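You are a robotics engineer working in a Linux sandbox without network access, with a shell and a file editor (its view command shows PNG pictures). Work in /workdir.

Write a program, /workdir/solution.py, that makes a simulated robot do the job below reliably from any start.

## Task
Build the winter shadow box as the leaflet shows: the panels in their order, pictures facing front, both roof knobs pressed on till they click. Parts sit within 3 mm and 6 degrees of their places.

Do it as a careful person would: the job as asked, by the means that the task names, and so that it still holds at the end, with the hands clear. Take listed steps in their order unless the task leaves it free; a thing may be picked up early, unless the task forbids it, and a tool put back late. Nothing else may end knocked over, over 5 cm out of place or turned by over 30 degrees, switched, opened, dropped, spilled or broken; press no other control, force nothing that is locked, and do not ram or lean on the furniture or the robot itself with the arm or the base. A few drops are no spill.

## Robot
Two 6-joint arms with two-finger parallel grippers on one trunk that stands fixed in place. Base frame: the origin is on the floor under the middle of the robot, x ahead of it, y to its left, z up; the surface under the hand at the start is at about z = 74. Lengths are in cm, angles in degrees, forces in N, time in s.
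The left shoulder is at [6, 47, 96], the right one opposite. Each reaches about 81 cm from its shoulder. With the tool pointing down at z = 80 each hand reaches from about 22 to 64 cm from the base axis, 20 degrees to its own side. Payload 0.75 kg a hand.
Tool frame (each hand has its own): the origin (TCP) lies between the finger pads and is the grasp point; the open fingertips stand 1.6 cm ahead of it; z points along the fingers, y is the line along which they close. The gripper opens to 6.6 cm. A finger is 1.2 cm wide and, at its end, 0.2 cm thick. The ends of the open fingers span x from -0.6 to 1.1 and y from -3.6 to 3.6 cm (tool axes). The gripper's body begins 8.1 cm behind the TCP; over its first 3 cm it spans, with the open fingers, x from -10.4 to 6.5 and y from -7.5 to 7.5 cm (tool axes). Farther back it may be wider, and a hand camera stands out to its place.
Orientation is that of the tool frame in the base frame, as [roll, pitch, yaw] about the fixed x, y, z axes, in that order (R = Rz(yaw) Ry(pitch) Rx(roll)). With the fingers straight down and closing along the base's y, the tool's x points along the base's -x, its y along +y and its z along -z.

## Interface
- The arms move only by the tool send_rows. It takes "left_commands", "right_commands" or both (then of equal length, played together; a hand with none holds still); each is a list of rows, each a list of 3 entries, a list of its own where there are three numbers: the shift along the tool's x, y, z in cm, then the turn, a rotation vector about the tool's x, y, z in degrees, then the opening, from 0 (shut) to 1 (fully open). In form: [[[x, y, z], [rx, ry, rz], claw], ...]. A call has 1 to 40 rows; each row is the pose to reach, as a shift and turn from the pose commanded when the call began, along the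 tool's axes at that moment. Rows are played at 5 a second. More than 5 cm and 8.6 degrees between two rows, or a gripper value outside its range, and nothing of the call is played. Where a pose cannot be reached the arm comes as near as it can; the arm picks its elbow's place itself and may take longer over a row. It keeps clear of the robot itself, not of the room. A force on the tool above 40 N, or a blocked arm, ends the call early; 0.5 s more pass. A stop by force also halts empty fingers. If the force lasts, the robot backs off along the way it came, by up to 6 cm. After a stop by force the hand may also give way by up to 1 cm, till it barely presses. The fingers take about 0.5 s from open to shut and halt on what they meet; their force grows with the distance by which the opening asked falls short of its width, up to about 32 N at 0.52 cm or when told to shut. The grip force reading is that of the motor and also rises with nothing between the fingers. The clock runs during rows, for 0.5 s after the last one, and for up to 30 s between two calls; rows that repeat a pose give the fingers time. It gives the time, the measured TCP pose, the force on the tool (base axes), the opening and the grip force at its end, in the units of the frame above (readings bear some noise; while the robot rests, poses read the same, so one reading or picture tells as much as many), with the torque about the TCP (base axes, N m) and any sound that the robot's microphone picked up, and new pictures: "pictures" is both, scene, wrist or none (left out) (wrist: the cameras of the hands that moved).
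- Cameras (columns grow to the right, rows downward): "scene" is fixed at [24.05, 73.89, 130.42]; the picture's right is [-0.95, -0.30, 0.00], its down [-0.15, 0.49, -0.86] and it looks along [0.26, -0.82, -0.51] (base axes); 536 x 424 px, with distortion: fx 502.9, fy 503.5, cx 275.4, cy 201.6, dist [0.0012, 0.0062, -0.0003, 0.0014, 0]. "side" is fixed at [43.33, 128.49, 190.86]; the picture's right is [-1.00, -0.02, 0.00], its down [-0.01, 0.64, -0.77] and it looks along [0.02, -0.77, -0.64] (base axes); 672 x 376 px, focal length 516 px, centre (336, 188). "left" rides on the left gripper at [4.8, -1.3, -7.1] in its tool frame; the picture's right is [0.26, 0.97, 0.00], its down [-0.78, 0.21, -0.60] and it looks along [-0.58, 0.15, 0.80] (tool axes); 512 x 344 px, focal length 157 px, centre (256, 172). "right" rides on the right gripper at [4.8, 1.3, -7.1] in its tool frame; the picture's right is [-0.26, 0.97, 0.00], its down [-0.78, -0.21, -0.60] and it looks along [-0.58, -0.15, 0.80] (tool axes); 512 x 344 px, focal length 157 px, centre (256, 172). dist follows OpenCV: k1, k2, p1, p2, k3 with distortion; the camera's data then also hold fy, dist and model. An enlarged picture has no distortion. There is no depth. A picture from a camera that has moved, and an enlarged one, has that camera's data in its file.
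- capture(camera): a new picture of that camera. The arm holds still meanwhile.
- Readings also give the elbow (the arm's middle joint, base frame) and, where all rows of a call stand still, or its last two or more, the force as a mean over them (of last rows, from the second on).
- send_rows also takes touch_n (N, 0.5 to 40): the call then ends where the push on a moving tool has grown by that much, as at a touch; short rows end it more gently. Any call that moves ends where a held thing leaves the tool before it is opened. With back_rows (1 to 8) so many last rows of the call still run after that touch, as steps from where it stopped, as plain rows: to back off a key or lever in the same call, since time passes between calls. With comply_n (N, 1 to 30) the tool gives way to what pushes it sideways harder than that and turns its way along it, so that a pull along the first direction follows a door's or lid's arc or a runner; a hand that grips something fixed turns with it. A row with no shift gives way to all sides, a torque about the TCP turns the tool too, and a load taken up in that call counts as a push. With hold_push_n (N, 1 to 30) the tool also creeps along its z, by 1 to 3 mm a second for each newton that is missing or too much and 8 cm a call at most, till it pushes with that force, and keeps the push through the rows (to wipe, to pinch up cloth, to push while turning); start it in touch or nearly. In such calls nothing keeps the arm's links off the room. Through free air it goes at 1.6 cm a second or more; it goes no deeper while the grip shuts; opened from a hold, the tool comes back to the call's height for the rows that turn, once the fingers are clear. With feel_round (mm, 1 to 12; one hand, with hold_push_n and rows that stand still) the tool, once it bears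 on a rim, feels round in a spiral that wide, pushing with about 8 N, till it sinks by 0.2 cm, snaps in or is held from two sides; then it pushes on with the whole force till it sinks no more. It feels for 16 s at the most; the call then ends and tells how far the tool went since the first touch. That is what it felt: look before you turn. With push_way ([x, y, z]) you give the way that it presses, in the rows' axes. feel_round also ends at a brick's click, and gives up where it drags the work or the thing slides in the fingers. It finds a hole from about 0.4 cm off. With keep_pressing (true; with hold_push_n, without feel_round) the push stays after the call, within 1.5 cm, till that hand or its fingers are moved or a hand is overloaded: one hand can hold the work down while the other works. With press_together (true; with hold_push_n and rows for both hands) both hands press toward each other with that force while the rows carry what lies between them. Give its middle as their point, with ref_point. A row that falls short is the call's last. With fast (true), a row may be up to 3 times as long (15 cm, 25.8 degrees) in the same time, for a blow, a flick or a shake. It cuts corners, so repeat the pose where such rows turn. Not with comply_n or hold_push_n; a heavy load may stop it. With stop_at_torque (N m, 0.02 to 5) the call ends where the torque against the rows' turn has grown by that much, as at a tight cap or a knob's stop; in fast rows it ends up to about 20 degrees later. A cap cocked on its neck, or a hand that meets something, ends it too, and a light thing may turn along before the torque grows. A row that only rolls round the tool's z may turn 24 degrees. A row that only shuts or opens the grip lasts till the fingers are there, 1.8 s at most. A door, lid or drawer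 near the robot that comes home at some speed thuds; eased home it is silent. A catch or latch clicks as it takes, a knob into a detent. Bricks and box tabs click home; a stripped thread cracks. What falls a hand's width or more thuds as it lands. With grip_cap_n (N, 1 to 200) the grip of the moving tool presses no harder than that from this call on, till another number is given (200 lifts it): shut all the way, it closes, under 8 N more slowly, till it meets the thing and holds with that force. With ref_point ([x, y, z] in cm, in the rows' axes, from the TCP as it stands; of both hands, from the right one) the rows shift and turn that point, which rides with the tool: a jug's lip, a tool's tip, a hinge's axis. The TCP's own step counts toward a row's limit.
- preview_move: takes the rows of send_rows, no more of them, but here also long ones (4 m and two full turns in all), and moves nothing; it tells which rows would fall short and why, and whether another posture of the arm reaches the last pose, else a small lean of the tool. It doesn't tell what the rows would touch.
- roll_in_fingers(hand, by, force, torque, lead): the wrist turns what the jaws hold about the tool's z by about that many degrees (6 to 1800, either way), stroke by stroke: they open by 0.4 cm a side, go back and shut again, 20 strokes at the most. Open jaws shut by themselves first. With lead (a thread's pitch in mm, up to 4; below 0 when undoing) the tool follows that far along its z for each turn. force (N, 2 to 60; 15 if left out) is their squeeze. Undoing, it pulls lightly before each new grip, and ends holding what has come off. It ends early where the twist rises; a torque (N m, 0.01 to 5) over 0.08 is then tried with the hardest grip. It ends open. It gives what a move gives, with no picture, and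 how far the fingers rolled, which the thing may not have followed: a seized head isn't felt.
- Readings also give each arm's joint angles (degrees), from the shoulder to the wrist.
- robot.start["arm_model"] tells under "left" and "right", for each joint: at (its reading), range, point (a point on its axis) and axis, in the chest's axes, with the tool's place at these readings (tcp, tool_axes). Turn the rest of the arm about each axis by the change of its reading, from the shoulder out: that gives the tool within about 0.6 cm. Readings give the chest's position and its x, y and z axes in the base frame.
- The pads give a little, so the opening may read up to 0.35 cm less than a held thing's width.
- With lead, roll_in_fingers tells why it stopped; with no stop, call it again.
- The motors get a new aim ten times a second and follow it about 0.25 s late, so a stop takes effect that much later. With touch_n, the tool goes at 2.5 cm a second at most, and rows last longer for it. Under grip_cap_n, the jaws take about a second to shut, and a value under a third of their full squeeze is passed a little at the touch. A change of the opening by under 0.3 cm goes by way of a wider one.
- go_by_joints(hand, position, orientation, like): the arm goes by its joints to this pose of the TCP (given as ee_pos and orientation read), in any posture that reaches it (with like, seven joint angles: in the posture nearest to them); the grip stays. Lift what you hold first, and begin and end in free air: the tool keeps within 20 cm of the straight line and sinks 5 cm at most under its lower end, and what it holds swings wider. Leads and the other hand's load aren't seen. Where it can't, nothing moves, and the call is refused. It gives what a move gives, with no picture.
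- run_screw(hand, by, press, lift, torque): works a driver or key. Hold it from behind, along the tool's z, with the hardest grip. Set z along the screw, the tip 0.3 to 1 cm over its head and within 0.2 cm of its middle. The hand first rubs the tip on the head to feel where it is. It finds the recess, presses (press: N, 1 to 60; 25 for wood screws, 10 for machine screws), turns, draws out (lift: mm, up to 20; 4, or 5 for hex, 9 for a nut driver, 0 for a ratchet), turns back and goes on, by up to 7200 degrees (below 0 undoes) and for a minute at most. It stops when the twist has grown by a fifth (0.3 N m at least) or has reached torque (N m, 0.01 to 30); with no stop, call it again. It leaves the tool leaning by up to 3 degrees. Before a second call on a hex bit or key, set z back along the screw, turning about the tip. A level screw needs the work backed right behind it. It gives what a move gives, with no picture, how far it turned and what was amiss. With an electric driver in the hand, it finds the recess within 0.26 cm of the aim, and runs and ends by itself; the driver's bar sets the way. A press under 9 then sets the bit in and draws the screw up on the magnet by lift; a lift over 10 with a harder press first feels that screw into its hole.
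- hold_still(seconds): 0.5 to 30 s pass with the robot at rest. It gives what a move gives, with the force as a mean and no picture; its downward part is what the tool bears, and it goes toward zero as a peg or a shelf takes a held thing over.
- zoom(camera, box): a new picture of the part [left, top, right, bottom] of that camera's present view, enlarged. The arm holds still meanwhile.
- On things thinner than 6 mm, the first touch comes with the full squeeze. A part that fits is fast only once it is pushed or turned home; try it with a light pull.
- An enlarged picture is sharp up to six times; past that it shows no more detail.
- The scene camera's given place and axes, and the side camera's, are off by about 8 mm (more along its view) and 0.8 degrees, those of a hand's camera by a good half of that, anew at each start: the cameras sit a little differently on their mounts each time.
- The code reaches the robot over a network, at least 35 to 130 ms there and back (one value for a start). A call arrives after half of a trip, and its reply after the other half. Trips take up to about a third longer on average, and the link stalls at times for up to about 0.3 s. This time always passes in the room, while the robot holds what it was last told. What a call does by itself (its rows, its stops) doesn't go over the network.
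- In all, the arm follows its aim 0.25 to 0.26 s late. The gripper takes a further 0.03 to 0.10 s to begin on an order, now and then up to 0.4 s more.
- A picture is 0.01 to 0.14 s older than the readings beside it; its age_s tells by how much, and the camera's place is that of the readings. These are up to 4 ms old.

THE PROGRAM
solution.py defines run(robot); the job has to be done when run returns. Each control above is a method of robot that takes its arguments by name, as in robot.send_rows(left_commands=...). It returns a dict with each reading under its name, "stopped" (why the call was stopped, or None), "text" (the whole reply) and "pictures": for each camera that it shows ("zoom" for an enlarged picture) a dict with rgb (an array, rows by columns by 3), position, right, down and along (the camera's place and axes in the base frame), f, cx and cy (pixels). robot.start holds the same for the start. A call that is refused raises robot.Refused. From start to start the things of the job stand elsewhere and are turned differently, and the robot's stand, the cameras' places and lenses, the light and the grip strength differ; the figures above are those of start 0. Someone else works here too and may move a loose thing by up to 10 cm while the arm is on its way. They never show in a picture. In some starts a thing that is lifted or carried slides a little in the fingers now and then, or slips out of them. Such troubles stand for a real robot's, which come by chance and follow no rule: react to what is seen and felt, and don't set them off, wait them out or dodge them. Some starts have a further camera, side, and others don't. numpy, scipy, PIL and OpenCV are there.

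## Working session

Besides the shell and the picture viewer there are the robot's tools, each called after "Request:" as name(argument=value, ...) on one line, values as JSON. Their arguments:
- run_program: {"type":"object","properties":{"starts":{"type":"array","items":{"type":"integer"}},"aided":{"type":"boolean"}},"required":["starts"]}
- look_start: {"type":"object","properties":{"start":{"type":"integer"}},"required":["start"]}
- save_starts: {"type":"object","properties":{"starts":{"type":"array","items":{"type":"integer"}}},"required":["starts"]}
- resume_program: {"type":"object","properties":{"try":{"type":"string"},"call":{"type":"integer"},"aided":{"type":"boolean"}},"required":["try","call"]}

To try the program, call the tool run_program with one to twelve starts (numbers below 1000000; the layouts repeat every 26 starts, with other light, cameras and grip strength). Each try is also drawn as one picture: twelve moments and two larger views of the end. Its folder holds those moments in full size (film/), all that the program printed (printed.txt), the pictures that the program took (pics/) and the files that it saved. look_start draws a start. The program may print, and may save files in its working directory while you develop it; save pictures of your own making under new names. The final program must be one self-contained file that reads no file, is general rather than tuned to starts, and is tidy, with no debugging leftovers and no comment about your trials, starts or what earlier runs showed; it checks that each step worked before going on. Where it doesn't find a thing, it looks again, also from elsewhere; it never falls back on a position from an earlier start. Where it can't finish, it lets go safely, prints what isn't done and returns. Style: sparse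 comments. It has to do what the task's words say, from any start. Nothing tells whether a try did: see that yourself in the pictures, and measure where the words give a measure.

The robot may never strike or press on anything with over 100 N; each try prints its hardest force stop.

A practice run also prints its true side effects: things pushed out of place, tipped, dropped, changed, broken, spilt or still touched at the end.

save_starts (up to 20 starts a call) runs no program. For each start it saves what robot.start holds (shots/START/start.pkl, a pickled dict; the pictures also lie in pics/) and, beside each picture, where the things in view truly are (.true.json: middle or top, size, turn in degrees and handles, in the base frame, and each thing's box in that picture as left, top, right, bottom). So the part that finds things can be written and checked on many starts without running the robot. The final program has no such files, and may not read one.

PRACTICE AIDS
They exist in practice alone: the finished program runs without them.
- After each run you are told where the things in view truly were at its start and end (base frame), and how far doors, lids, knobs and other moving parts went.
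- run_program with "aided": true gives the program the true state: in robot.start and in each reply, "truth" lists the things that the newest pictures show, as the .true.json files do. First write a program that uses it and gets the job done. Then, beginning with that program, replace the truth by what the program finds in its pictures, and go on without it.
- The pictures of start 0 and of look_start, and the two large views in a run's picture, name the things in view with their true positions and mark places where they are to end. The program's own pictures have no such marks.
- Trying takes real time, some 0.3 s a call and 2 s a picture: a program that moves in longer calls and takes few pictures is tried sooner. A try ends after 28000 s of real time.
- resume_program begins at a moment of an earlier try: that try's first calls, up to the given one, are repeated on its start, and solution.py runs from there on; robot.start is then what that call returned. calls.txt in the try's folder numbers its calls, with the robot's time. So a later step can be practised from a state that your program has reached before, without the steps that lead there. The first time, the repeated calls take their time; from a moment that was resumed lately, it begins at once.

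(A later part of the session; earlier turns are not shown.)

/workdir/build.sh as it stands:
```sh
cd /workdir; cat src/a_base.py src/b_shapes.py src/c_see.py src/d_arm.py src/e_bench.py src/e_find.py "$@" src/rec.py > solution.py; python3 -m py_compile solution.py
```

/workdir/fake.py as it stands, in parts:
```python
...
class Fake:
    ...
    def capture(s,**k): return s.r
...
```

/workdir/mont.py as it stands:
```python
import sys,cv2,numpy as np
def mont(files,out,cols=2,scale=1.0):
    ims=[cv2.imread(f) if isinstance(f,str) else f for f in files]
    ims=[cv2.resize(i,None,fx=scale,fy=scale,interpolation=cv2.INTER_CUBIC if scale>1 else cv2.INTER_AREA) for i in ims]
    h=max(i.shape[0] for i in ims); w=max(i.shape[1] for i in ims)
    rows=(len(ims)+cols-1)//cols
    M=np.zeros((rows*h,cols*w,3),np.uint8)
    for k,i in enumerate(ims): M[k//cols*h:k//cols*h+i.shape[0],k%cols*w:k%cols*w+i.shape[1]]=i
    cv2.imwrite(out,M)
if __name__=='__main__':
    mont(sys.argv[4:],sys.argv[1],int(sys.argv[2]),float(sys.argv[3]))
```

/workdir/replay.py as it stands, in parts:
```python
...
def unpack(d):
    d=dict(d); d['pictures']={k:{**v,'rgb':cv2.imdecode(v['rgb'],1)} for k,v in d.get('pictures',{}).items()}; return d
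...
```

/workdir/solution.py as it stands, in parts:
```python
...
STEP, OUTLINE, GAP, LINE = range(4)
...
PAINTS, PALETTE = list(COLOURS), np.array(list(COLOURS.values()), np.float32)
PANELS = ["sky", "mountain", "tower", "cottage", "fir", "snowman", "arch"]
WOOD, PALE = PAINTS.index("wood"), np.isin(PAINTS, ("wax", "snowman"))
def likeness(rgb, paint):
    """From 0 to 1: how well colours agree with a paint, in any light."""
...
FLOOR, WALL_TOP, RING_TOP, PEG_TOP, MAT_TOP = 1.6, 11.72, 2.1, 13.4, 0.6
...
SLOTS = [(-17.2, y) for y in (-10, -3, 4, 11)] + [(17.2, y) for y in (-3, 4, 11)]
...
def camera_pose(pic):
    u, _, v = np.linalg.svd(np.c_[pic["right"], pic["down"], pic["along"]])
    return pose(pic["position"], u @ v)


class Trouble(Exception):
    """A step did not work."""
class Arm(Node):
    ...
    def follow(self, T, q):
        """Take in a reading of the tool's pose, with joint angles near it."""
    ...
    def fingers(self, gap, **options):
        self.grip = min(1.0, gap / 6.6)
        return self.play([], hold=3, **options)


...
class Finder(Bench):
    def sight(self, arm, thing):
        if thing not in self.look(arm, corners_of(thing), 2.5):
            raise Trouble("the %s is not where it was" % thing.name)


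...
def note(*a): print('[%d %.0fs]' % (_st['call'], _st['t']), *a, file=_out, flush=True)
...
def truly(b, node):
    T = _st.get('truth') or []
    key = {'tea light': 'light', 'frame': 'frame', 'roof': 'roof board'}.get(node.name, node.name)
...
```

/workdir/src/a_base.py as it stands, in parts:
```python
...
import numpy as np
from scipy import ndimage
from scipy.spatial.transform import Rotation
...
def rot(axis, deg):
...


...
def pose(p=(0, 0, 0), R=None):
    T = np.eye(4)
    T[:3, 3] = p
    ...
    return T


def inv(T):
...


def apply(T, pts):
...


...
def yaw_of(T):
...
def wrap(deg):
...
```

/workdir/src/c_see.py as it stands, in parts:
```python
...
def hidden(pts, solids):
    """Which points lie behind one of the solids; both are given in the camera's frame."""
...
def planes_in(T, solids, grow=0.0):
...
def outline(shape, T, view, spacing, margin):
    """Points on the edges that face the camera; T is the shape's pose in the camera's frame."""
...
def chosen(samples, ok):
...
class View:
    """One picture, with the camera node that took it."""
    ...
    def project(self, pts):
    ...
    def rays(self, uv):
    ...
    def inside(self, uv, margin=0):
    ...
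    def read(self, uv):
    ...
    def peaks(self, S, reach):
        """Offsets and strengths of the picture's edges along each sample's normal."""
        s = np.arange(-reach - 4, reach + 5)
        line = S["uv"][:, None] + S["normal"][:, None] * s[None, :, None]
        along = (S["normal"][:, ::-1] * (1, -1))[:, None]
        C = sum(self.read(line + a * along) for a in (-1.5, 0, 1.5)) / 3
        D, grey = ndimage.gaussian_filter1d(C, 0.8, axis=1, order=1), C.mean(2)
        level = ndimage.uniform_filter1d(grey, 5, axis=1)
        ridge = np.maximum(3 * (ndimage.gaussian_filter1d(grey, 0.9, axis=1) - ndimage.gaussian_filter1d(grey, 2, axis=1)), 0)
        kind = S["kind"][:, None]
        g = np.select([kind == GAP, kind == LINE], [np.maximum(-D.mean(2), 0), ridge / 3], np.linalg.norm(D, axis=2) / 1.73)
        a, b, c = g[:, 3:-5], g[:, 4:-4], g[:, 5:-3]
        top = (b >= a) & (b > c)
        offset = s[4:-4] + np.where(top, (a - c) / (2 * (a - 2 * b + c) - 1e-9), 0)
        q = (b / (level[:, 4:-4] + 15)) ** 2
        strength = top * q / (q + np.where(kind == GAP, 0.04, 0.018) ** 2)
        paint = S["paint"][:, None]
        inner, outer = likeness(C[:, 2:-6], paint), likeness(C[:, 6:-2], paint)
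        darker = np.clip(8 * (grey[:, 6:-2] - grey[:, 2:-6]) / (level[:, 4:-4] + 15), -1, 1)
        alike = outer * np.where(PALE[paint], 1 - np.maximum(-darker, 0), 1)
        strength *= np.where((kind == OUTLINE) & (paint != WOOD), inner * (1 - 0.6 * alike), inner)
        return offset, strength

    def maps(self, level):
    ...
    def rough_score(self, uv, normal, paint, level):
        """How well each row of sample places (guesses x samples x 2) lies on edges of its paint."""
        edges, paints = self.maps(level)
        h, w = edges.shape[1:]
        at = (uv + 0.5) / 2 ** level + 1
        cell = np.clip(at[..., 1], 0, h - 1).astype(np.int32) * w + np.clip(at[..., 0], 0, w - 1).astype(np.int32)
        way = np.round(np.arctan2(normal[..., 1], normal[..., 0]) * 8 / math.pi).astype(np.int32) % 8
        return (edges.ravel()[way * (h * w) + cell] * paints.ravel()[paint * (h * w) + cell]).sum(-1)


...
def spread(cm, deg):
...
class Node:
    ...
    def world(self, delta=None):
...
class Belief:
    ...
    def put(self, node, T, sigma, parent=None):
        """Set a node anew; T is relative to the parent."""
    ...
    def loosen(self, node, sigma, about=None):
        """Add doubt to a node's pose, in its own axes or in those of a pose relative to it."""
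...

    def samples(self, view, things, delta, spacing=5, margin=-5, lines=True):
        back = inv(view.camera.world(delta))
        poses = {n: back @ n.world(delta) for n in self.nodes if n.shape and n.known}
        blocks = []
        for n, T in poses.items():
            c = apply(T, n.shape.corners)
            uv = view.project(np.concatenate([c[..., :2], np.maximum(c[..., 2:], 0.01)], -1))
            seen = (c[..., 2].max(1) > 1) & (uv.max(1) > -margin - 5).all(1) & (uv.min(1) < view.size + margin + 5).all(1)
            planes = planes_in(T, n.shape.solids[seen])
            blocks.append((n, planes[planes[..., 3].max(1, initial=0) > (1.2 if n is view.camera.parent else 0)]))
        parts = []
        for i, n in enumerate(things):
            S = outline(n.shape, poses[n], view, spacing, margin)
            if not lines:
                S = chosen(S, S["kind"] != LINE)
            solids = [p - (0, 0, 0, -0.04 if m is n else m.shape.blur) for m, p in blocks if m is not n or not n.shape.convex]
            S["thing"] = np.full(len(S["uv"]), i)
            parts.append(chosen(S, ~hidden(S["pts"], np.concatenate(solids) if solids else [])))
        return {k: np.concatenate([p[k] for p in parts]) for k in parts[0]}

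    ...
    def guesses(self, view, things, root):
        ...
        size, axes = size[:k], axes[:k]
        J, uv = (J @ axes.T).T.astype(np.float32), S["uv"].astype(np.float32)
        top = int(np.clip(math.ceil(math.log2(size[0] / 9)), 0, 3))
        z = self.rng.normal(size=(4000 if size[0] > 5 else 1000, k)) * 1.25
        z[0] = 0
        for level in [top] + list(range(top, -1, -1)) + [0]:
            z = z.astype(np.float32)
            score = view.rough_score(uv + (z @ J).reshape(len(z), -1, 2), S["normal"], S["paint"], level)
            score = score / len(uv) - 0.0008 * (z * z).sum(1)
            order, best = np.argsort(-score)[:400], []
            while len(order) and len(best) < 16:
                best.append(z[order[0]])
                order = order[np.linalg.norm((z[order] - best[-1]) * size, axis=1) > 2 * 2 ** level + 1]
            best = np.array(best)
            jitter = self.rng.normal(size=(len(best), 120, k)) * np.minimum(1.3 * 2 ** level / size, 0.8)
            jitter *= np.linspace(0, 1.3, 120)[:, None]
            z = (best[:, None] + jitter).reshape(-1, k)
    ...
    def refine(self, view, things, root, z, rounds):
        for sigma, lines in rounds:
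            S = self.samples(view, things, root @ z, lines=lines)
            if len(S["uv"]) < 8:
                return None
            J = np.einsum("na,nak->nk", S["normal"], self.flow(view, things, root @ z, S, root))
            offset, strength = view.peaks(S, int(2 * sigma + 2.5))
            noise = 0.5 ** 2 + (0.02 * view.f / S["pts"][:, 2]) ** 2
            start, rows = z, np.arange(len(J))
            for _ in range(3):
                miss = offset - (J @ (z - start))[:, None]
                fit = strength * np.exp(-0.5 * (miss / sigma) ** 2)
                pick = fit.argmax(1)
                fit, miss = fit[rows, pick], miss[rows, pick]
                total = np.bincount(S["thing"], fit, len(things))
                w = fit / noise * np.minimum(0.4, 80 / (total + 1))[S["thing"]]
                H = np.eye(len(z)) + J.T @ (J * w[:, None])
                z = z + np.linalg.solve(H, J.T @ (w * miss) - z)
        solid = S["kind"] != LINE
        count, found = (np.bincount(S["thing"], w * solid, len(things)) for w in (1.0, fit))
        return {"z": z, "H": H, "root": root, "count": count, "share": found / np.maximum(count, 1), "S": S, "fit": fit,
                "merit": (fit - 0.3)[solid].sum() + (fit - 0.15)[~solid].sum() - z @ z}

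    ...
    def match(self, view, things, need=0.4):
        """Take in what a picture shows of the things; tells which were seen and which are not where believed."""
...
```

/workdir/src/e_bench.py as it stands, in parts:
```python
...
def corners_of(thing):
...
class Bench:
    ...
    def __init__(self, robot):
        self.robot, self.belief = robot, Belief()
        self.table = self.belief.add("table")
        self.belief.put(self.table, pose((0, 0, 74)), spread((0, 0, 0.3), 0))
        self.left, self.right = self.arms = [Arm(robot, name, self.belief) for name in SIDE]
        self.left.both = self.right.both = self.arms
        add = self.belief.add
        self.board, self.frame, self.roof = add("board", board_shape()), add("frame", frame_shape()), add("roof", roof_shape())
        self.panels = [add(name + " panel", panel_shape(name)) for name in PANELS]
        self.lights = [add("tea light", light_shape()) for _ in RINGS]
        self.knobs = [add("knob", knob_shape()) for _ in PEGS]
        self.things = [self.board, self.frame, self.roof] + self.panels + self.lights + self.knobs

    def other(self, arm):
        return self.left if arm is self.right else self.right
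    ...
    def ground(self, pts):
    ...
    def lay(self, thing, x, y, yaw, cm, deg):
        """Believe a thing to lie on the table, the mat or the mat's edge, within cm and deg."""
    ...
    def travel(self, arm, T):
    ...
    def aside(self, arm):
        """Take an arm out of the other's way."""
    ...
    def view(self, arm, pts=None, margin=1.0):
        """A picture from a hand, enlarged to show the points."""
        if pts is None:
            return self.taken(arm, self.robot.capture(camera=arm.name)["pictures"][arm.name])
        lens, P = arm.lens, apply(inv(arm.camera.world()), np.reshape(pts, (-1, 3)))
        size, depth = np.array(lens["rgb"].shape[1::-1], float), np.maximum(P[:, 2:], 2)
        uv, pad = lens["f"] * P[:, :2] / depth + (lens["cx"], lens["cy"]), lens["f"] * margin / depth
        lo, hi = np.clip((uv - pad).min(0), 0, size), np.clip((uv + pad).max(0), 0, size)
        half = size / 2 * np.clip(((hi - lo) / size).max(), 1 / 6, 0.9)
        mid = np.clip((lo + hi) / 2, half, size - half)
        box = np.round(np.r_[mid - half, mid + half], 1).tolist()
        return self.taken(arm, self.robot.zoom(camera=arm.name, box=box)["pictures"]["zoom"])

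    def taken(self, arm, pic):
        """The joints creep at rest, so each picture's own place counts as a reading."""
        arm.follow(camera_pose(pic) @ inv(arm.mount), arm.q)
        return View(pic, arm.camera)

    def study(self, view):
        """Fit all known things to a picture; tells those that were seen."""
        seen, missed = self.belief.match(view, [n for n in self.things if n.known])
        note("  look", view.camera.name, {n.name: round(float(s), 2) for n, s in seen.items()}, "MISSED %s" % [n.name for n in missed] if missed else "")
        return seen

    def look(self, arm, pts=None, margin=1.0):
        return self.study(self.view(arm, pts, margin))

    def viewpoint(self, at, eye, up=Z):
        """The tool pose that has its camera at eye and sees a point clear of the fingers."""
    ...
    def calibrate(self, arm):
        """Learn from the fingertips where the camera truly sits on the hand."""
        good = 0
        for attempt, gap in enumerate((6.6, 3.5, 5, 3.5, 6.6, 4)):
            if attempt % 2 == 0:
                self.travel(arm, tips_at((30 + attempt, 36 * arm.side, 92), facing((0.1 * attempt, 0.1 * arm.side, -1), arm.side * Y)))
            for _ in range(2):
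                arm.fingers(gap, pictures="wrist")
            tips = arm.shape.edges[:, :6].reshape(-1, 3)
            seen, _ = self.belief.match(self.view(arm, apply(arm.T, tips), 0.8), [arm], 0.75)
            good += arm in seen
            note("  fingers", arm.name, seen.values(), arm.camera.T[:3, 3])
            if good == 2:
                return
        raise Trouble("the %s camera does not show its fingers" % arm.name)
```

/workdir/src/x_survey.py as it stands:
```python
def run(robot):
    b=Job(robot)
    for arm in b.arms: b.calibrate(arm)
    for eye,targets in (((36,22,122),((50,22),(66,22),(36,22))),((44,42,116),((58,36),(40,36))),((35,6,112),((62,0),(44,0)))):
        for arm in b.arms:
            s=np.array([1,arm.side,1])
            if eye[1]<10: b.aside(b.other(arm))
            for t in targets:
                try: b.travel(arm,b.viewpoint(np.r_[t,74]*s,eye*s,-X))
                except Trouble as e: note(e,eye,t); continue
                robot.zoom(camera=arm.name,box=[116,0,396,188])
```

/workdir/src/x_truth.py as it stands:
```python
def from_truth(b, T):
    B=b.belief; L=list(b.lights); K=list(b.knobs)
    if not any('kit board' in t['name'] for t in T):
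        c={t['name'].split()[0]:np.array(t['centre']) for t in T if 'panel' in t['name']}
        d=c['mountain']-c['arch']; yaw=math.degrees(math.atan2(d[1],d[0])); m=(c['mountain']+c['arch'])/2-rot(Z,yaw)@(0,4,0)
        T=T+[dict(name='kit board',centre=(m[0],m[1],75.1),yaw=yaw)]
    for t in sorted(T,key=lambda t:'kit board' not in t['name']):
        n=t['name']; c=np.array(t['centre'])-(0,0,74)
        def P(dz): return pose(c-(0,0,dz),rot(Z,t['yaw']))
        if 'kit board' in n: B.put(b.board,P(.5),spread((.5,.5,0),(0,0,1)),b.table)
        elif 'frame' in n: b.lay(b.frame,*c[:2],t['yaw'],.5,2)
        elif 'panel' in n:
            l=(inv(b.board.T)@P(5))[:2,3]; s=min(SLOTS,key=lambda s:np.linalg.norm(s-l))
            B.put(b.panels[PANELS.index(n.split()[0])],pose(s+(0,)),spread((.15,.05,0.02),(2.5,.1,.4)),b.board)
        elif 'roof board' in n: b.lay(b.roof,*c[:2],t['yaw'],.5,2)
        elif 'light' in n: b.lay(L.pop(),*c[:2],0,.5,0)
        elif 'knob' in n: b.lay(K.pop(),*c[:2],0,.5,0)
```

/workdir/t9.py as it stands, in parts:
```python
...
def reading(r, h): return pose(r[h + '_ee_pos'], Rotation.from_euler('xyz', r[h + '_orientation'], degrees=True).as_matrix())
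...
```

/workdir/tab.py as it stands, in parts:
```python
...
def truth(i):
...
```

View /workdir/v/m.png

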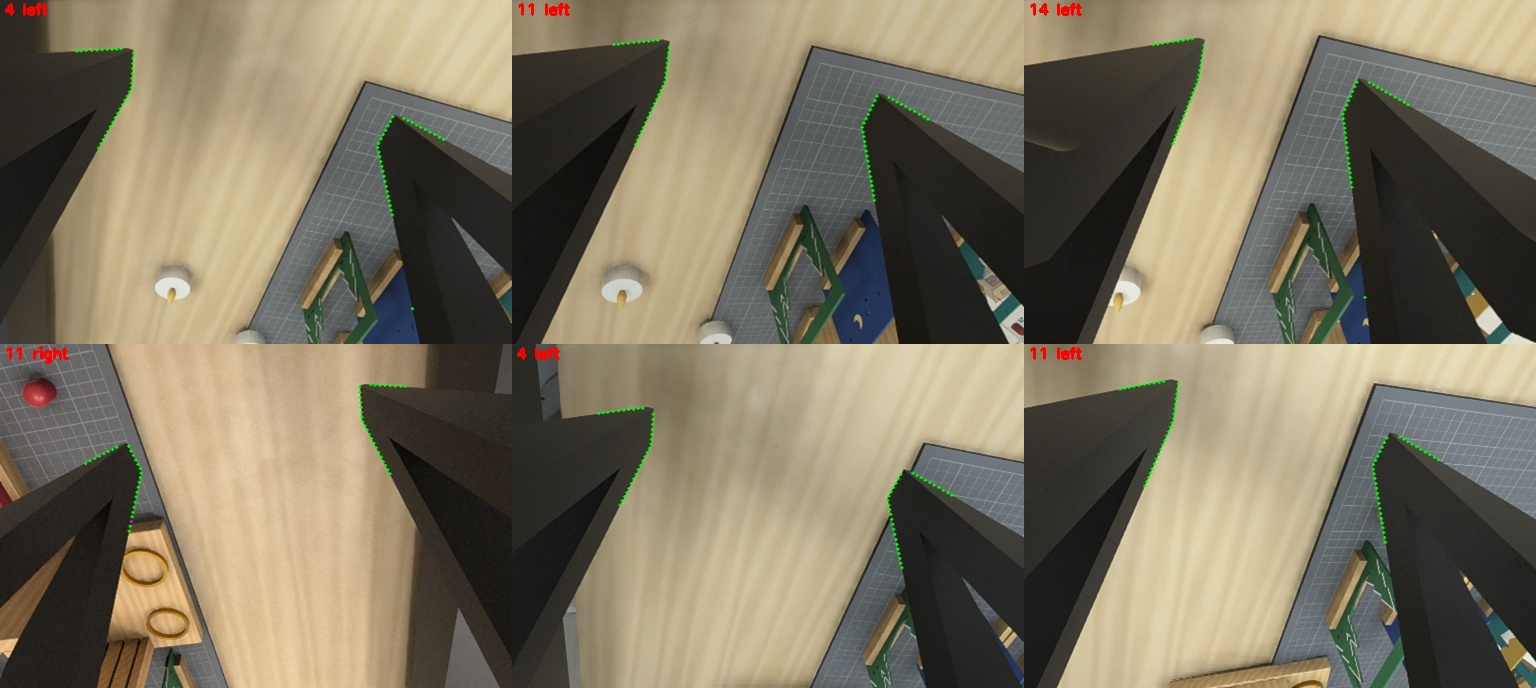

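```bash
cd /workdir && python3 - <<'E'
p='src/c_see.py'; s=open(p).read()
s=s.replace('''        """Offsets and strengths of the picture's edges along each sample's normal."""''','''        """Offsets and strengths of the picture's edges along each sample's normal, and the contrast to be had there."""''')
s=s.replace('''        strength *= np.where((kind == OUTLINE) & (paint != WOOD), inner * (1 - 0.6 * alike), inner)
        return offset, strength
''','''        contrast = np.where((kind == OUTLINE) & (paint != WOOD), 1 - 0.6 * alike, 1)
        return offset, strength * inner * contrast, contrast[:, reach]
''')
s=s.replace("offset, strength = view.peaks(","offset, strength, contrast = view.peaks(")
s=s.replace('''        count, found = (np.bincount(S["thing"], w * solid, len(things)) for w in (1.0, fit))
        return {"z": z, "H": H, "root": root, "count": count, "share": found / np.maximum(count, 1), "S": S, "fit": fit,
''','''        count, found, best = (np.bincount(S["thing"], w * solid, len(things)) for w in (1.0, fit, 0.25 + 0.75 * contrast))
        return {"z": z, "H": H, "root": root, "count": count, "share": found / np.maximum(best, 1), "S": S, "fit": fit,
''')
s=s.replace('''        """How well each row of sample places (guesses x samples x 2) lies on edges of its paint."""''','''        """How well sample places (guesses x samples x 2) lie on edges of their paint."""''')
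s=s.replace("return (edges.ravel()[way * (h * w) + cell] * paints.ravel()[paint * (h * w) + cell]).sum(-1)","return edges.ravel()[way * (h * w) + cell] * paints.ravel()[paint * (h * w) + cell]")
s=s.replace("score = score / len(uv) - 0.0008","score = score.mean(1) - 0.0008")
s=s.replace('''    def samples(self, view, things, delta, spacing=5, margin=-5, lines=True):
        back = inv(view.camera.world(delta))
        poses = {n: back @ n.world(delta) for n in self.nodes if n.shape and n.known}
        blocks = []
        for n, T in poses.items():
            c = apply(T, n.shape.corners)
            uv = view.project(np.concatenate([c[..., :2], np.maximum(c[..., 2:], 0.01)], -1))
            seen = (c[..., 2].max(1) > 1) & (uv.max(1) > -margin - 5).all(1) & (uv.min(1) < view.size + margin + 5).all(1)
            planes = planes_in(T, n.shape.solids[seen])
            blocks.append((n, planes[planes[..., 3].max(1, initial=0) > (1.2 if n is view.camera.parent else 0)]))
        parts = []
        for i, n in enumerate(things):
            S = outline(n.shape, poses[n], view, spacing, margin)
            if not lines:
                S = chosen(S, S["kind"] != LINE)
            solids = [p - (0, 0, 0, -0.04 if m is n else m.shape.blur) for m, p in blocks if m is not n or not n.shape.convex]
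            S["thing"] = np.full(len(S["uv"]), i)
            parts.append(chosen(S, ~hidden(S["pts"], np.concatenate(solids) if solids else [])))
''','''    def blocks(self, view, delta=None, margin=0):
        """The solids of each thing that may show in a picture, in the camera's frame."""
        back, blocks = inv(view.camera.world(delta)), {}
        for n in (n for n in self.nodes if n.shape and n.known):
            T = back @ n.world(delta)
            c = apply(T, n.shape.corners)
            uv = view.project(np.concatenate([c[..., :2], np.maximum(c[..., 2:], 0.01)], -1))
            seen = (c[..., 2].max(1) > 1) & (uv.max(1) > -margin - 5).all(1) & (uv.min(1) < view.size + margin + 5).all(1)
            planes = planes_in(T, n.shape.solids[seen])
            blocks[n] = planes[planes[..., 3].max(1, initial=0) > (1.2 if n is view.camera.parent else 0)]
        return blocks

    def samples(self, view, things, delta, spacing=5, margin=-5, lines=True):
        back, blocks, parts = inv(view.camera.world(delta)), self.blocks(view, delta, margin), []
        for i, n in enumerate(things):
            S = outline(n.shape, back @ n.world(delta), view, spacing, margin)
            if not lines:
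                S = chosen(S, S["kind"] != LINE)
            solids = [p - (0, 0, 0, -0.04 if m is n else m.shape.blur) for m, p in blocks.items() if m is not n or not n.shape.convex]
            S["thing"] = np.full(len(S["uv"]), i)
            parts.append(chosen(S, ~hidden(S["pts"], np.concatenate(solids))))
''')
open(p,'w').write(s)

p='src/e_bench.py'; s=open(p).read()
s=s.replace('''        """A picture from a hand, enlarged to show the points."""
        if pts is None:
            return self.taken(arm, self.robot.capture(camera=arm.name)["pictures"][arm.name])
        lens, P = arm.lens, apply(inv(arm.camera.world()), np.reshape(pts, (-1, 3)))
        size, depth = np.array(lens["rgb"].shape[1::-1], float), np.maximum(P[:, 2:], 2)
        uv, pad = lens["f"] * P[:, :2] / depth + (lens["cx"], lens["cy"]), lens["f"] * margin / depth
        lo, hi = np.clip((uv - pad).min(0), 0, size), np.clip((uv + pad).max(0), 0, size)
        half = size / 2 * np.clip(((hi - lo) / size).max(), 1 / 6, 0.9)
        mid = np.clip((lo + hi) / 2, half, size - half)
        box = np.round(np.r_[mid - half, mid + half], 1).tolist()
        return self.taken(arm, self.robot.zoom(camera=arm.name, box=box)["pictures"]["zoom"])

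    def taken(self, arm, pic):
        """The joints creep at rest, so each picture's own place counts as a reading."""
        arm.follow(camera_pose(pic) @ inv(arm.mount), arm.q)
        return View(pic, arm.camera)

    def study(self, view):
        """Fit all known things to a picture; tells those that were seen."""
        seen, missed = self.belief.match(view, [n for n in self.things if n.known])
        note("  look", view.camera.name, {n.name: round(float(s), 2) for n, s in seen.items()}, "MISSED %s" % [n.name for n in missed] if missed else "")
        return seen

    def look(self, arm, pts=None, margin=1.0):
        return self.study(self.view(arm, pts, margin))
''','''        """A picture from a hand, enlarged to show the points, or else all that lies clear of the fingers."""
        lens, size = arm.lens, np.array(arm.lens["rgb"].shape[1::-1], float)
        lo, hi = size * (0.2266, 0), size * (0.7734, 0.5465)
        if pts is not None:
            P = apply(inv(arm.camera.world()), np.reshape(pts, (-1, 3)))
            depth = np.maximum(P[:, 2:], 2)
            uv, pad = lens["f"] * P[:, :2] / depth + (lens["cx"], lens["cy"]), lens["f"] * margin / depth
            lo, hi = np.clip((uv - pad).min(0), 0, size), np.clip((uv + pad).max(0), 0, size)
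        half = size / 2 * np.clip(((hi - lo) / size).max(), 1 / 6, 0.9)
        mid = np.clip((lo + hi) / 2, half, size - half)
        box = np.round(np.r_[mid - half, mid + half], 1).tolist()
        return self.taken(arm, self.robot.zoom(camera=arm.name, box=box)["pictures"]["zoom"])

    def taken(self, arm, pic):
        """The joints creep at rest, so each picture's own place counts as a reading."""
        arm.follow(camera_pose(pic) @ inv(arm.mount), arm.q)
        return View(pic, arm.camera)

    def study(self, view):
        """Fit the known things to a picture; tells those that were seen."""
        seen, self.missed = self.belief.match(view, [n for n in self.things if n not in self.sought])
        note("  look", view.camera.name, {n.name: round(float(s), 2) for n, s in seen.items()}, "MISSED %s" % [n.name for n in self.missed] if self.missed else "")
        return seen

    def look(self, arm, pts=None, margin=1.0):
        return self.study(self.view(arm, pts, margin))
''')
s=s.replace('''        self.things = [self.board, self.frame, self.roof] + self.panels + self.lights + self.knobs
''','''        self.things = [self.board, self.frame, self.roof] + self.panels + self.lights + self.knobs
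        self.sought, self.missed = list(self.things), []
''')
s=s.replace("[arm], 0.75)","[arm], 0.7)")
open(p,'w').write(s)
p='src/x_truth.py'; s=open(p).read()
s=s.replace("    B=b.belief; L=","    b.sought=[]; B=b.belief; L=")
open(p,'w').write(s)
E
cat > src/e_find.py <<'E'


# ---------------------------------------------------------------- finding things

# Camera places, and the points of the table seen from there, for the left arm; the right arm's are mirrored.
OUTLOOKS = [((36, 22, 122), (50, 22)), ((36, 22, 122), (66, 22)), ((36, 22, 122), (36, 22)), ((44, 42, 116), (58, 36)),
            ((44, 42, 116), (40, 36)), ((35, 6, 112), (62, 0)), ((35, 6, 112), (44, 0))]
IN_SLOT = spread((0.12, 0.04, 0.02), (2.5, 0.1, 0.3))


class Finder(Bench):

    def __init__(self, robot):
        super().__init__(robot)
        self.votes, self.counts = np.zeros((len(SLOTS), len(PANELS))), np.zeros(len(SLOTS))

    def candidates(self, view, thing, yaws, level, part):
        """The places on the ground at which a thing, with that part of it in view, best fits a picture's edges."""
        back, pitch = inv(view.camera.world()), 0.3 * 2 ** level
        solids = np.concatenate([p for n, p in self.belief.blocks(view).items() if n is not thing])
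        pixels = np.moveaxis(np.mgrid[2:view.size[0]:4, 2:view.size[1]:4], 0, -1)
        clear = np.pad(~hidden(200 * view.rays(pixels.reshape(-1, 2)), solids).reshape(pixels.shape[:2]), 1)
        spots = np.moveaxis(np.mgrid[20:80:pitch, -70:60:pitch, 0:1], 0, -1).reshape(-1, 3)
        spots[:, 2] = self.ground(spots) if thing is not self.board else self.table.T[2, 3] + MAT_TOP
        P = apply(back, spots)
        near = (P[:, 2] > 5) & view.inside(view.project(P), 200 if thing is self.board else 0)
        spots, found = spots[near], []
        cells = np.floor(spots[:, :2] / 15) @ (100, 1)
        for group in (spots[cells == c] for c in np.unique(cells)):
            mid = group.mean(0)
            for yaw in yaws:
                T = back @ pose(mid, rot(Z, yaw))
                S = outline(thing.shape, T, view, 2 ** level + 1, 300)
                S = chosen(S, S["kind"] != LINE)
                S = chosen(S, np.unique(np.linspace(0, len(S["uv"]) - 1, 60 * (level + 1) if len(S["uv"]) else 0).astype(int)))
                if not thing.shape.convex:
                    S = chosen(S, ~hidden(S["pts"], planes_in(T, thing.shape.solids, -0.04)))
                uv = view.project(S["pts"] + ((group - mid) @ back[:3, :3].T)[:, None])
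                shown = clear[tuple(np.moveaxis(np.clip(uv // 4 + 1, 0, np.subtract(clear.shape, 1)).astype(int), -1, 0))]
                score = (view.rough_score(uv, S["normal"], S["paint"], level) * shown).sum(1) / (shown.sum(1) + 0.2 * shown.shape[1] + 1)
                score[shown.sum(1) < part * shown.shape[1]] = 0
                found += [(score[i], *group[i, :2], yaw) for i in np.argsort(-score)[:25] if score[i] > 0.02]
        best = []
        for score, x, y, yaw in sorted(found, reverse=True):
            if len(best) < 5 and all(math.hypot(x - u, y - v) > 3 * pitch or abs(wrap(yaw - w)) > 20 for u, v, w in best):
                best.append((x, y, yaw))
                note("    cand", thing.name, round(score, 3), np.array(best[-1]))
        return best

    def locate(self, view, thing):
        """Search a picture for a thing; tells whether it is there."""
        yaws, level, part, need = {self.board: (range(-120, -59, 3), 3, 0.3, 0.5), self.frame: (range(0, 360, 8), 2, 0.75, 0.55),
                                   self.roof: (range(0, 180, 5), 1, 0.75, 0.5)}.get(thing, ([0], 0, 0.8, 0.6))

        def suppose(x, y, yaw):
            if thing is self.board:
                self.belief.put(thing, pose((x, y, MAT_TOP), rot(Z, yaw)), spread((2, 2, 0), (0, 0, 2.5)), self.table)
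            else:
                self.lay(thing, x, y, yaw, 0.3 * 2 ** level + 0.2, 4 * (len(yaws) > 1))

        before, fits = thing.known and (*thing.world()[:2, 3], yaw_of(thing.world())), []
        for place in self.candidates(view, thing, yaws, level, part):
            suppose(*place)
            fit = self.belief.fit(view, [thing])
            if fit:
                note("    fit", thing.name, np.array(place), fit["count"], fit["share"], round(fit["merit"], 1))
            if fit and fit["count"][0] >= 8 and fit["share"][0] > need:
                fits.append((fit["merit"], place))
        if fits:
            suppose(*max(fits)[1])
            self.belief.match(view, [thing])
            self.sought.remove(thing)
            note("found", thing.name, truly(self, thing))
        elif before:
            suppose(*before)
        else:
            thing.known = False
        return bool(fits)

    def sort_panels(self, view):
        """Tell by their colours which panel stands in which slot."""
        rim = np.array([(x, 0, z) for x in np.linspace(-5.7, 5.7, 20) for z in np.linspace(2, 9.3, 13) if abs(x) > 5.5 or z > 9])
        for panel, slot in zip(self.panels, SLOTS):
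            self.belief.put(panel, pose((*slot, 0)), IN_SLOT, self.board)
        back, blocks = inv(view.camera.world()), self.belief.blocks(view)
        for i, panel in enumerate(self.panels):
            pts = apply(back @ panel.world(), rim)
            pts = pts[(pts[:, 2] > 5) & view.inside(view.project(pts))]
            pts = pts[~hidden(pts, np.concatenate([p for n, p in blocks.items() if n is not panel]))]
            if len(pts):
                colours = view.read(view.project(pts)[None])[0]
                self.votes[i] += [likeness(colours, PAINTS.index(name)).sum() for name in PANELS]
                self.counts[i] += len(pts)
        shares = self.votes / np.maximum(self.counts, 1)[:, None]
        slots, names = optimize.linear_sum_assignment(shares, maximize=True)
        note("slots", self.counts, names, shares[slots, names], np.sort(shares, 1)[:, -2])
        if self.counts.min() >= 25 and shares[slots, names].min() > 0.25:
            for i, j in zip(slots, names):
                self.belief.put(self.panels[j], pose((*SLOTS[i], 0)), IN_SLOT, self.board)
                self.sought.remove(self.panels[j])

    def scan(self, view):
        """Search a picture for all that is sought."""
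        if self.board in self.sought and not self.locate(view, self.board):
            return
        self.study(view)
        self.sought += [n for n in self.missed if n in self.lights + self.knobs + [self.roof] and n.parent is self.table]
        if set(self.panels) <= set(self.sought):
            self.sort_panels(view)
        for thing in list(self.sought):
            if thing not in self.panels:
                self.locate(view, thing)

    def find(self, *things):
        """Look from one place after another until the things are found."""
        self.sought += [n for n in things if n not in self.sought]
        outlooks = [(arm, np.multiply(eye, (1, arm.side, 1)), np.array([x, y * arm.side, self.table.T[2, 3]]))
                    for eye, (x, y) in OUTLOOKS for arm in self.arms]
        if things[0].known:
            last = things[0].world()[:3, 3]
            outlooks.sort(key=lambda o: np.linalg.norm((o[2] - last) * (1, 0.4, 0)))
        for arm, eye, at in outlooks:
            try:
                if abs(eye[1]) < 15 or arm.side * self.other(arm).T[1, 3] > -15:
                    self.aside(self.other(arm))
                self.travel(arm, self.viewpoint(at, eye, -X))
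            except Trouble:
                continue
            self.scan(self.view(arm))
            if not set(things) & set(self.sought):
                return
        raise Trouble("the %s is not to be found" % next(n.name for n in things if n in self.sought))

    def sight(self, arm, thing):
        """Look at a thing from close by; one that is not there is sought anew."""
        for doubt in (0.3, 1.2):
            if thing.parent is self.table:
                self.belief.loosen(thing, spread((doubt, doubt, 0), (0, 0, 4 * doubt)))
            elif thing.parent is self.board:
                self.belief.loosen(thing, IN_SLOT)
            if thing in self.look(arm, corners_of(thing), 2 + 2 * doubt):
                return
        if thing.parent is self.table:
            self.sought.append(thing)
        raise Trouble("the %s is not where it was" % thing.name)
E
sed -i 's/^from scipy import ndimage$/from scipy import ndimage, optimize/' src/a_base.py
cat > tf.py <<'E'
# offline test of the finder on the survey runs: python3 tf.py RUN [order]
import sys,pickle,os,time,numpy as np
from replay import unpack
from tab import truth
run=sys.argv[1]; L=pickle.load(open(f'runs/{run}/log.pkl','rb')); T=truth(int(run.split('start')[1])%26)
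src=open('solution.py').read(); D='/tmp/tf'+run; os.makedirs(D,exist_ok=True); os.chdir(D); G={}; exec(src,G)
class R: start=unpack(L[0][2])
b=G['Finder'](R); G['_st']['truth']=T; b.belief.quiet=1; views=[]; last=None
for i,(n,k,d) in enumerate(L[1:],1):
    d=unpack(d)
    if n=='send_rows':
        last=d
        if not views:
            for a in b.arms: a.read(d)
    elif k['box'][0]!=116 or k['box'][1]!=0:
        a=b.left if k['camera']=='left' else b.right; b.belief.match(b.taken(a,d['pictures']['zoom']),[a],.7)
    else: views.append((i,last,k,d))
order=[int(x) for x in sys.argv[2].split(',')] if len(sys.argv)>2 else [0,3,1,4,2,5,6,8,7,9,10,12,11,13]
t0=time.process_time()
for c,j in enumerate(order):
    i,last,k,d=views[j]; G['_st']['call']=j
    for a in b.arms: a.read(last)
    a=b.left if k['camera']=='left' else b.right; v=b.taken(a,d['pictures']['zoom']); b.scan(v)
    b.belief.quiet=0
    if b.board.known: b.belief.fit(v,[n for n in b.things if n not in b.sought])
    b.belief.quiet=1
    if not b.sought: break
out=[]
for n in b.things:
    if n in b.sought: out.append(n.name+' NOT FOUND'); continue
    key={'tea light':'light','roof':'roof board','board':'kit board'}.get(n.name,n.name); c=G['apply'](n.world(),(0,0,n.shape.corners[...,2].max()/2))
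    ts=[t for t in T if key in t['name']]
    if not ts: continue
    t=min(ts,key=lambda t:np.linalg.norm(c-t['centre'])); e=np.linalg.norm((c-t['centre'])[:2]); y=G['wrap'](G['yaw_of'](n.world())-t['yaw'])
    if n is b.roof: y=G['wrap'](2*y)/2
    if n in b.lights+b.knobs: y=0
    out.append('%s %.1f'%(n.name[:4],e)+(' YAW %.0f'%y if abs(y)>3 else ''))
print(run,'views',c+1,'cpu %.0f'%(time.process_time()-t0),'; '.join(out))
E
sh build.sh src/f_job.py src/x_survey.py; export OMP_NUM_THREADS=1; ls runs | grep ^013 | xargs -P2 -n1 python3 tf.py
```

```text
013_start10 views [ 45.91 -19.71  76.6 ] cpu 41 boar 0.3; fram 0.3; roof 0.4; sky  0.3; moun 0.3; towe 0.3; cott 0.3; fir  0.3; snow 0.3; arch 0.3; tea  0.3; tea  0.4; knob 0.4; knob 0.4
013_start11 views [ 45.95 -33.45  76.47] cpu 42 boar 0.6; fram 0.7; roof 66.4 YAW 4; sky  0.6; moun 0.6; towe 0.6; cott 0.5; fir  0.5; snow 0.6; arch 0.6; tea  0.4; tea  0.4; knob 0.4; knob 0.5
013_start15 views [ 50.67 -27.32  76.5 ] cpu 15 fram 0.6; roof 1.2; sky  0.7; moun 1.1; towe 0.9; cott 1.0; fir  0.5; snow 1.1; arch 0.8; tea  0.6; tea  1.0; knob 1.0; knob 0.9
013_start23 views [ 51.46 -22.02  76.66] cpu 25 boar 0.7; fram 0.5; roof 0.9; sky  0.6; moun 0.9; towe 0.7; cott 0.7; fir  0.6; snow 0.9; arch 0.7; tea  0.5; tea  0.7; knob 0.8; knob 0.7
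013_start24 views [ 45.05 -32.29  76.8 ] cpu 10 boar 0.7; fram 50.4 YAW 96; roof 71.5 YAW 80; sky  0.5; moun 1.1; towe 0.9; cott 1.0; fir  0.3; snow 1.1; arch 0.8; tea  0.2; tea  0.8; knob 0.9; knob 1.1
013_start42 views [ 50.05 -24.8   76.57] cpu 13 boar 0.4; fram 0.6; roof 1.5; sky  0.6; moun 1.0; towe 0.8; cott 0.9; fir  0.4; snow 1.0; arch 0.4; tea  1.2; tea  1.4; knob 1.3; knob 1.0
013_start5 views [ 41.39 -42.32  76.71] cpu 13 boar 2.2; fram 2.0; roof 3.9; sky  1.4; moun 3.0; towe 1.9; cott 2.9; fir  1.3; snow 3.0; arch 1.9; tea  0.5; tea  2.3; knob 3.0; knob 3.3
013_start8 views [ 45.8  -20.    76.54] cpu 21 boar 0.4; fram 0.3; roof 0.2; sky  0.5; moun 0.1; towe 0.5; cott 0.2; fir  0.5; snow 0.2; arch 0.4; tea  0.4; tea  0.5; knob 0.2; knob 0.2
```

```bash
cd /workdir && cat > v/f.sh <<'E'
for r in $(ls runs | grep ^013); do python3 - $r <<'P'
import sys,re
L=open(f'/tmp/tf{sys.argv[1]}/notes.txt').read().split('\n'); out=[]; c=[];f=[]; name=None
def flush(found):
    global c,f
    if f:
        k=max(range(len(f)),key=lambda i:f[i][2]); 
        if found or f[k][1]>.35: out.append('%s%s[v%s c%.2f n%d s%.2f m%.0f]'%('+' if found else '-',name[:4],v,c[min(k,len(c)-1)],*f[k]))
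    c=[];f=[]
for l in L:
    m=re.match(r'\[(\d+) .*?\] +cand (.*?) ([\d.]+) ',l)
    if m:
        if f: flush(False)
        name=m[2]; v=m[1]; c.append(float(m[3]))
    m=re.search(r' fit .*?\] \[(.*?)\] \[(.*?)\] (.*)',l)
    if m: f.append([float(x) for x in m.groups()])
    if ' found ' in l: flush(True)
print(sys.argv[1][4:],' '.join(out))
P
done
E
sh v/f.sh; grep slots /tmp/tf013_start{5,15,23}/notes.txt | cut -d: -f2; python3 mont.py v/m.png 3 1 /tmp/tf013_start24/o0000.jpg /tmp/tf013_start11/o0000.jpg /tmp/tf013_start11/o0001.jpg
```

```text
start10 +boar[v0 c0.19 n276 s0.72 m163] +roof[v0 c0.23 n139 s0.68 m53] +tea [v0 c0.18 n25 s0.77 m12] +tea [v0 c0.23 n18 s0.67 m6] +knob[v3 c0.36 n10 s0.91 m6] +knob[v3 c0.34 n10 s0.90 m6] +roof[v8 c0.24 n112 s0.98 m69] +fram[v10 c0.11 n488 s0.86 m255]
start11 +boar[v0 c0.18 n257 s0.70 m235] +roof[v0 c0.19 n134 s0.67 m49] -fram[v3 c0.02 n81 s0.54 m-8] +knob[v3 c0.41 n11 s0.92 m7] +knob[v3 c0.39 n11 s0.92 m7] -tea [v1 c0.10 n16 s0.42 m0] -tea [v1 c0.10 n16 s0.42 m0] -tea [v4 c0.10 n19 s0.43 m2] -tea [v4 c0.10 n19 s0.43 m2] +tea [v2 c0.33 n28 s0.95 m17] +tea [v2 c0.22 n32 s0.78 m14] +roof[v6 c0.22 n74 s0.61 m20] +fram[v10 c0.12 n532 s0.86 m290]
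start15 +boar[v0 c0.19 n243 s0.75 m236] -roof[v0 c0.16 n96 s0.39 m7] +tea [v0 c0.27 n23 s0.72 m9] +tea [v0 c0.25 n17 s0.69 m5] +fram[v3 c0.13 n370 s0.85 m184] +roof[v3 c0.33 n110 s0.90 m65] +knob[v3 c0.39 n9 s0.94 m6] +knob[v3 c0.40 n9 s0.91 m5]
start23 +boar[v0 c0.18 n262 s0.71 m303] -roof[v0 c0.17 n107 s0.41 m9] +tea [v0 c0.32 n22 s0.79 m10] +tea [v0 c0.29 n16 s0.84 m8] +roof[v3 c0.31 n112 s0.83 m56] +knob[v3 c0.37 n9 s0.90 m5] +knob[v3 c0.40 n9 s0.86 m5] +fram[v5 c0.15 n498 s0.82 m239]
start24 +boar[v0 c0.18 n263 s0.77 m333] +roof[v0 c0.17 n61 s0.53 m12] +tea [v0 c0.31 n30 s0.94 m18] +tea [v0 c0.28 n19 s0.83 m9] +fram[v3 c0.21 n205 s0.29 m-12] +knob[v3 c0.39 n10 s0.92 m6] +knob[v3 c0.35 n10 s0.93 m6]
start42 +boar[v0 c0.20 n240 s0.77 m220] -roof[v0 c0.17 n103 s0.40 m10] +tea [v0 c0.25 n24 s0.87 m12] +tea [v0 c0.23 n20 s0.76 m7] +fram[v3 c0.17 n445 s0.88 m242] +roof[v3 c0.28 n80 s0.88 m46] +knob[v3 c0.34 n9 s0.96 m6] +knob[v3 c0.36 n9 s0.90 m5]
start5 +boar[v0 c0.16 n249 s0.69 m228] -roof[v0 c0.23 n99 s0.40 m10] +tea [v0 c0.28 n30 s0.95 m19] +tea [v0 c0.28 n17 s0.89 m10] +fram[v3 c0.02 n394 s0.89 m206] +roof[v3 c0.30 n110 s0.83 m56] +knob[v3 c0.41 n10 s0.93 m6] +knob[v3 c0.39 n10 s0.92 m6]
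start8 +boar[v0 c0.21 n257 s0.81 m391] -roof[v0 c0.19 n99 s0.41 m10] +tea [v0 c0.33 n25 s0.79 m12] +tea [v0 c0.26 n17 s0.78 m8] +roof[v3 c0.26 n81 s0.79 m38] +knob[v3 c0.38 n10 s0.89 m6] +knob[v3 c0.35 n10 s0.78 m5] +fram[v5 c0.15 n465 s0.77 m204]
[0 0s] slots [42. 44. 44. 44.  0.  0.  0.] [4 0 6 2 1 3 5] [0.96 0.91 1.   0.98 0.   0.   0.  ] [0.06 0.05 0.01 0.01 0.   0.   0.  ]
[3 0s] slots [74. 88. 88. 49. 44. 44. 42.] [4 0 6 2 3 1 5] [0.98 0.85 0.98 0.98 1.   0.98 1.  ] [0.06 0.04 0.01 0.01 0.   0.03 0.05]
[0 0s] slots [44. 44. 44. 22.  0.  0.  4.] [4 0 6 2 1 3 5] [0.71 0.99 0.99 0.85 0.   0.   0.89] [0.08 0.01 0.01 0.06 0.   0.   0.07]
[3 0s] slots [57. 61. 65. 28. 44. 35. 33.] [4 0 6 2 3 1 5] [0.77 1.   1.   0.86 0.98 0.91 0.99] [0.07 0.01 0.01 0.08 0.   0.02 0.06]
[0 0s] slots [44. 44. 44. 24.  0.  3. 11.] [4 0 6 2 3 1 5] [0.97 1.   1.   0.94 0.   0.75 1.  ] [0.04 0.01 0.01 0.09 0.   0.02 0.06]
[3 0s] slots [54. 59. 63. 47. 44. 41. 41.] [4 0 6 2 3 1 5] [0.9  0.99 0.97 0.97 1.   0.97 1.  ] [0.03 0.01 0.01 0.07 0.   0.03 0.04]
```

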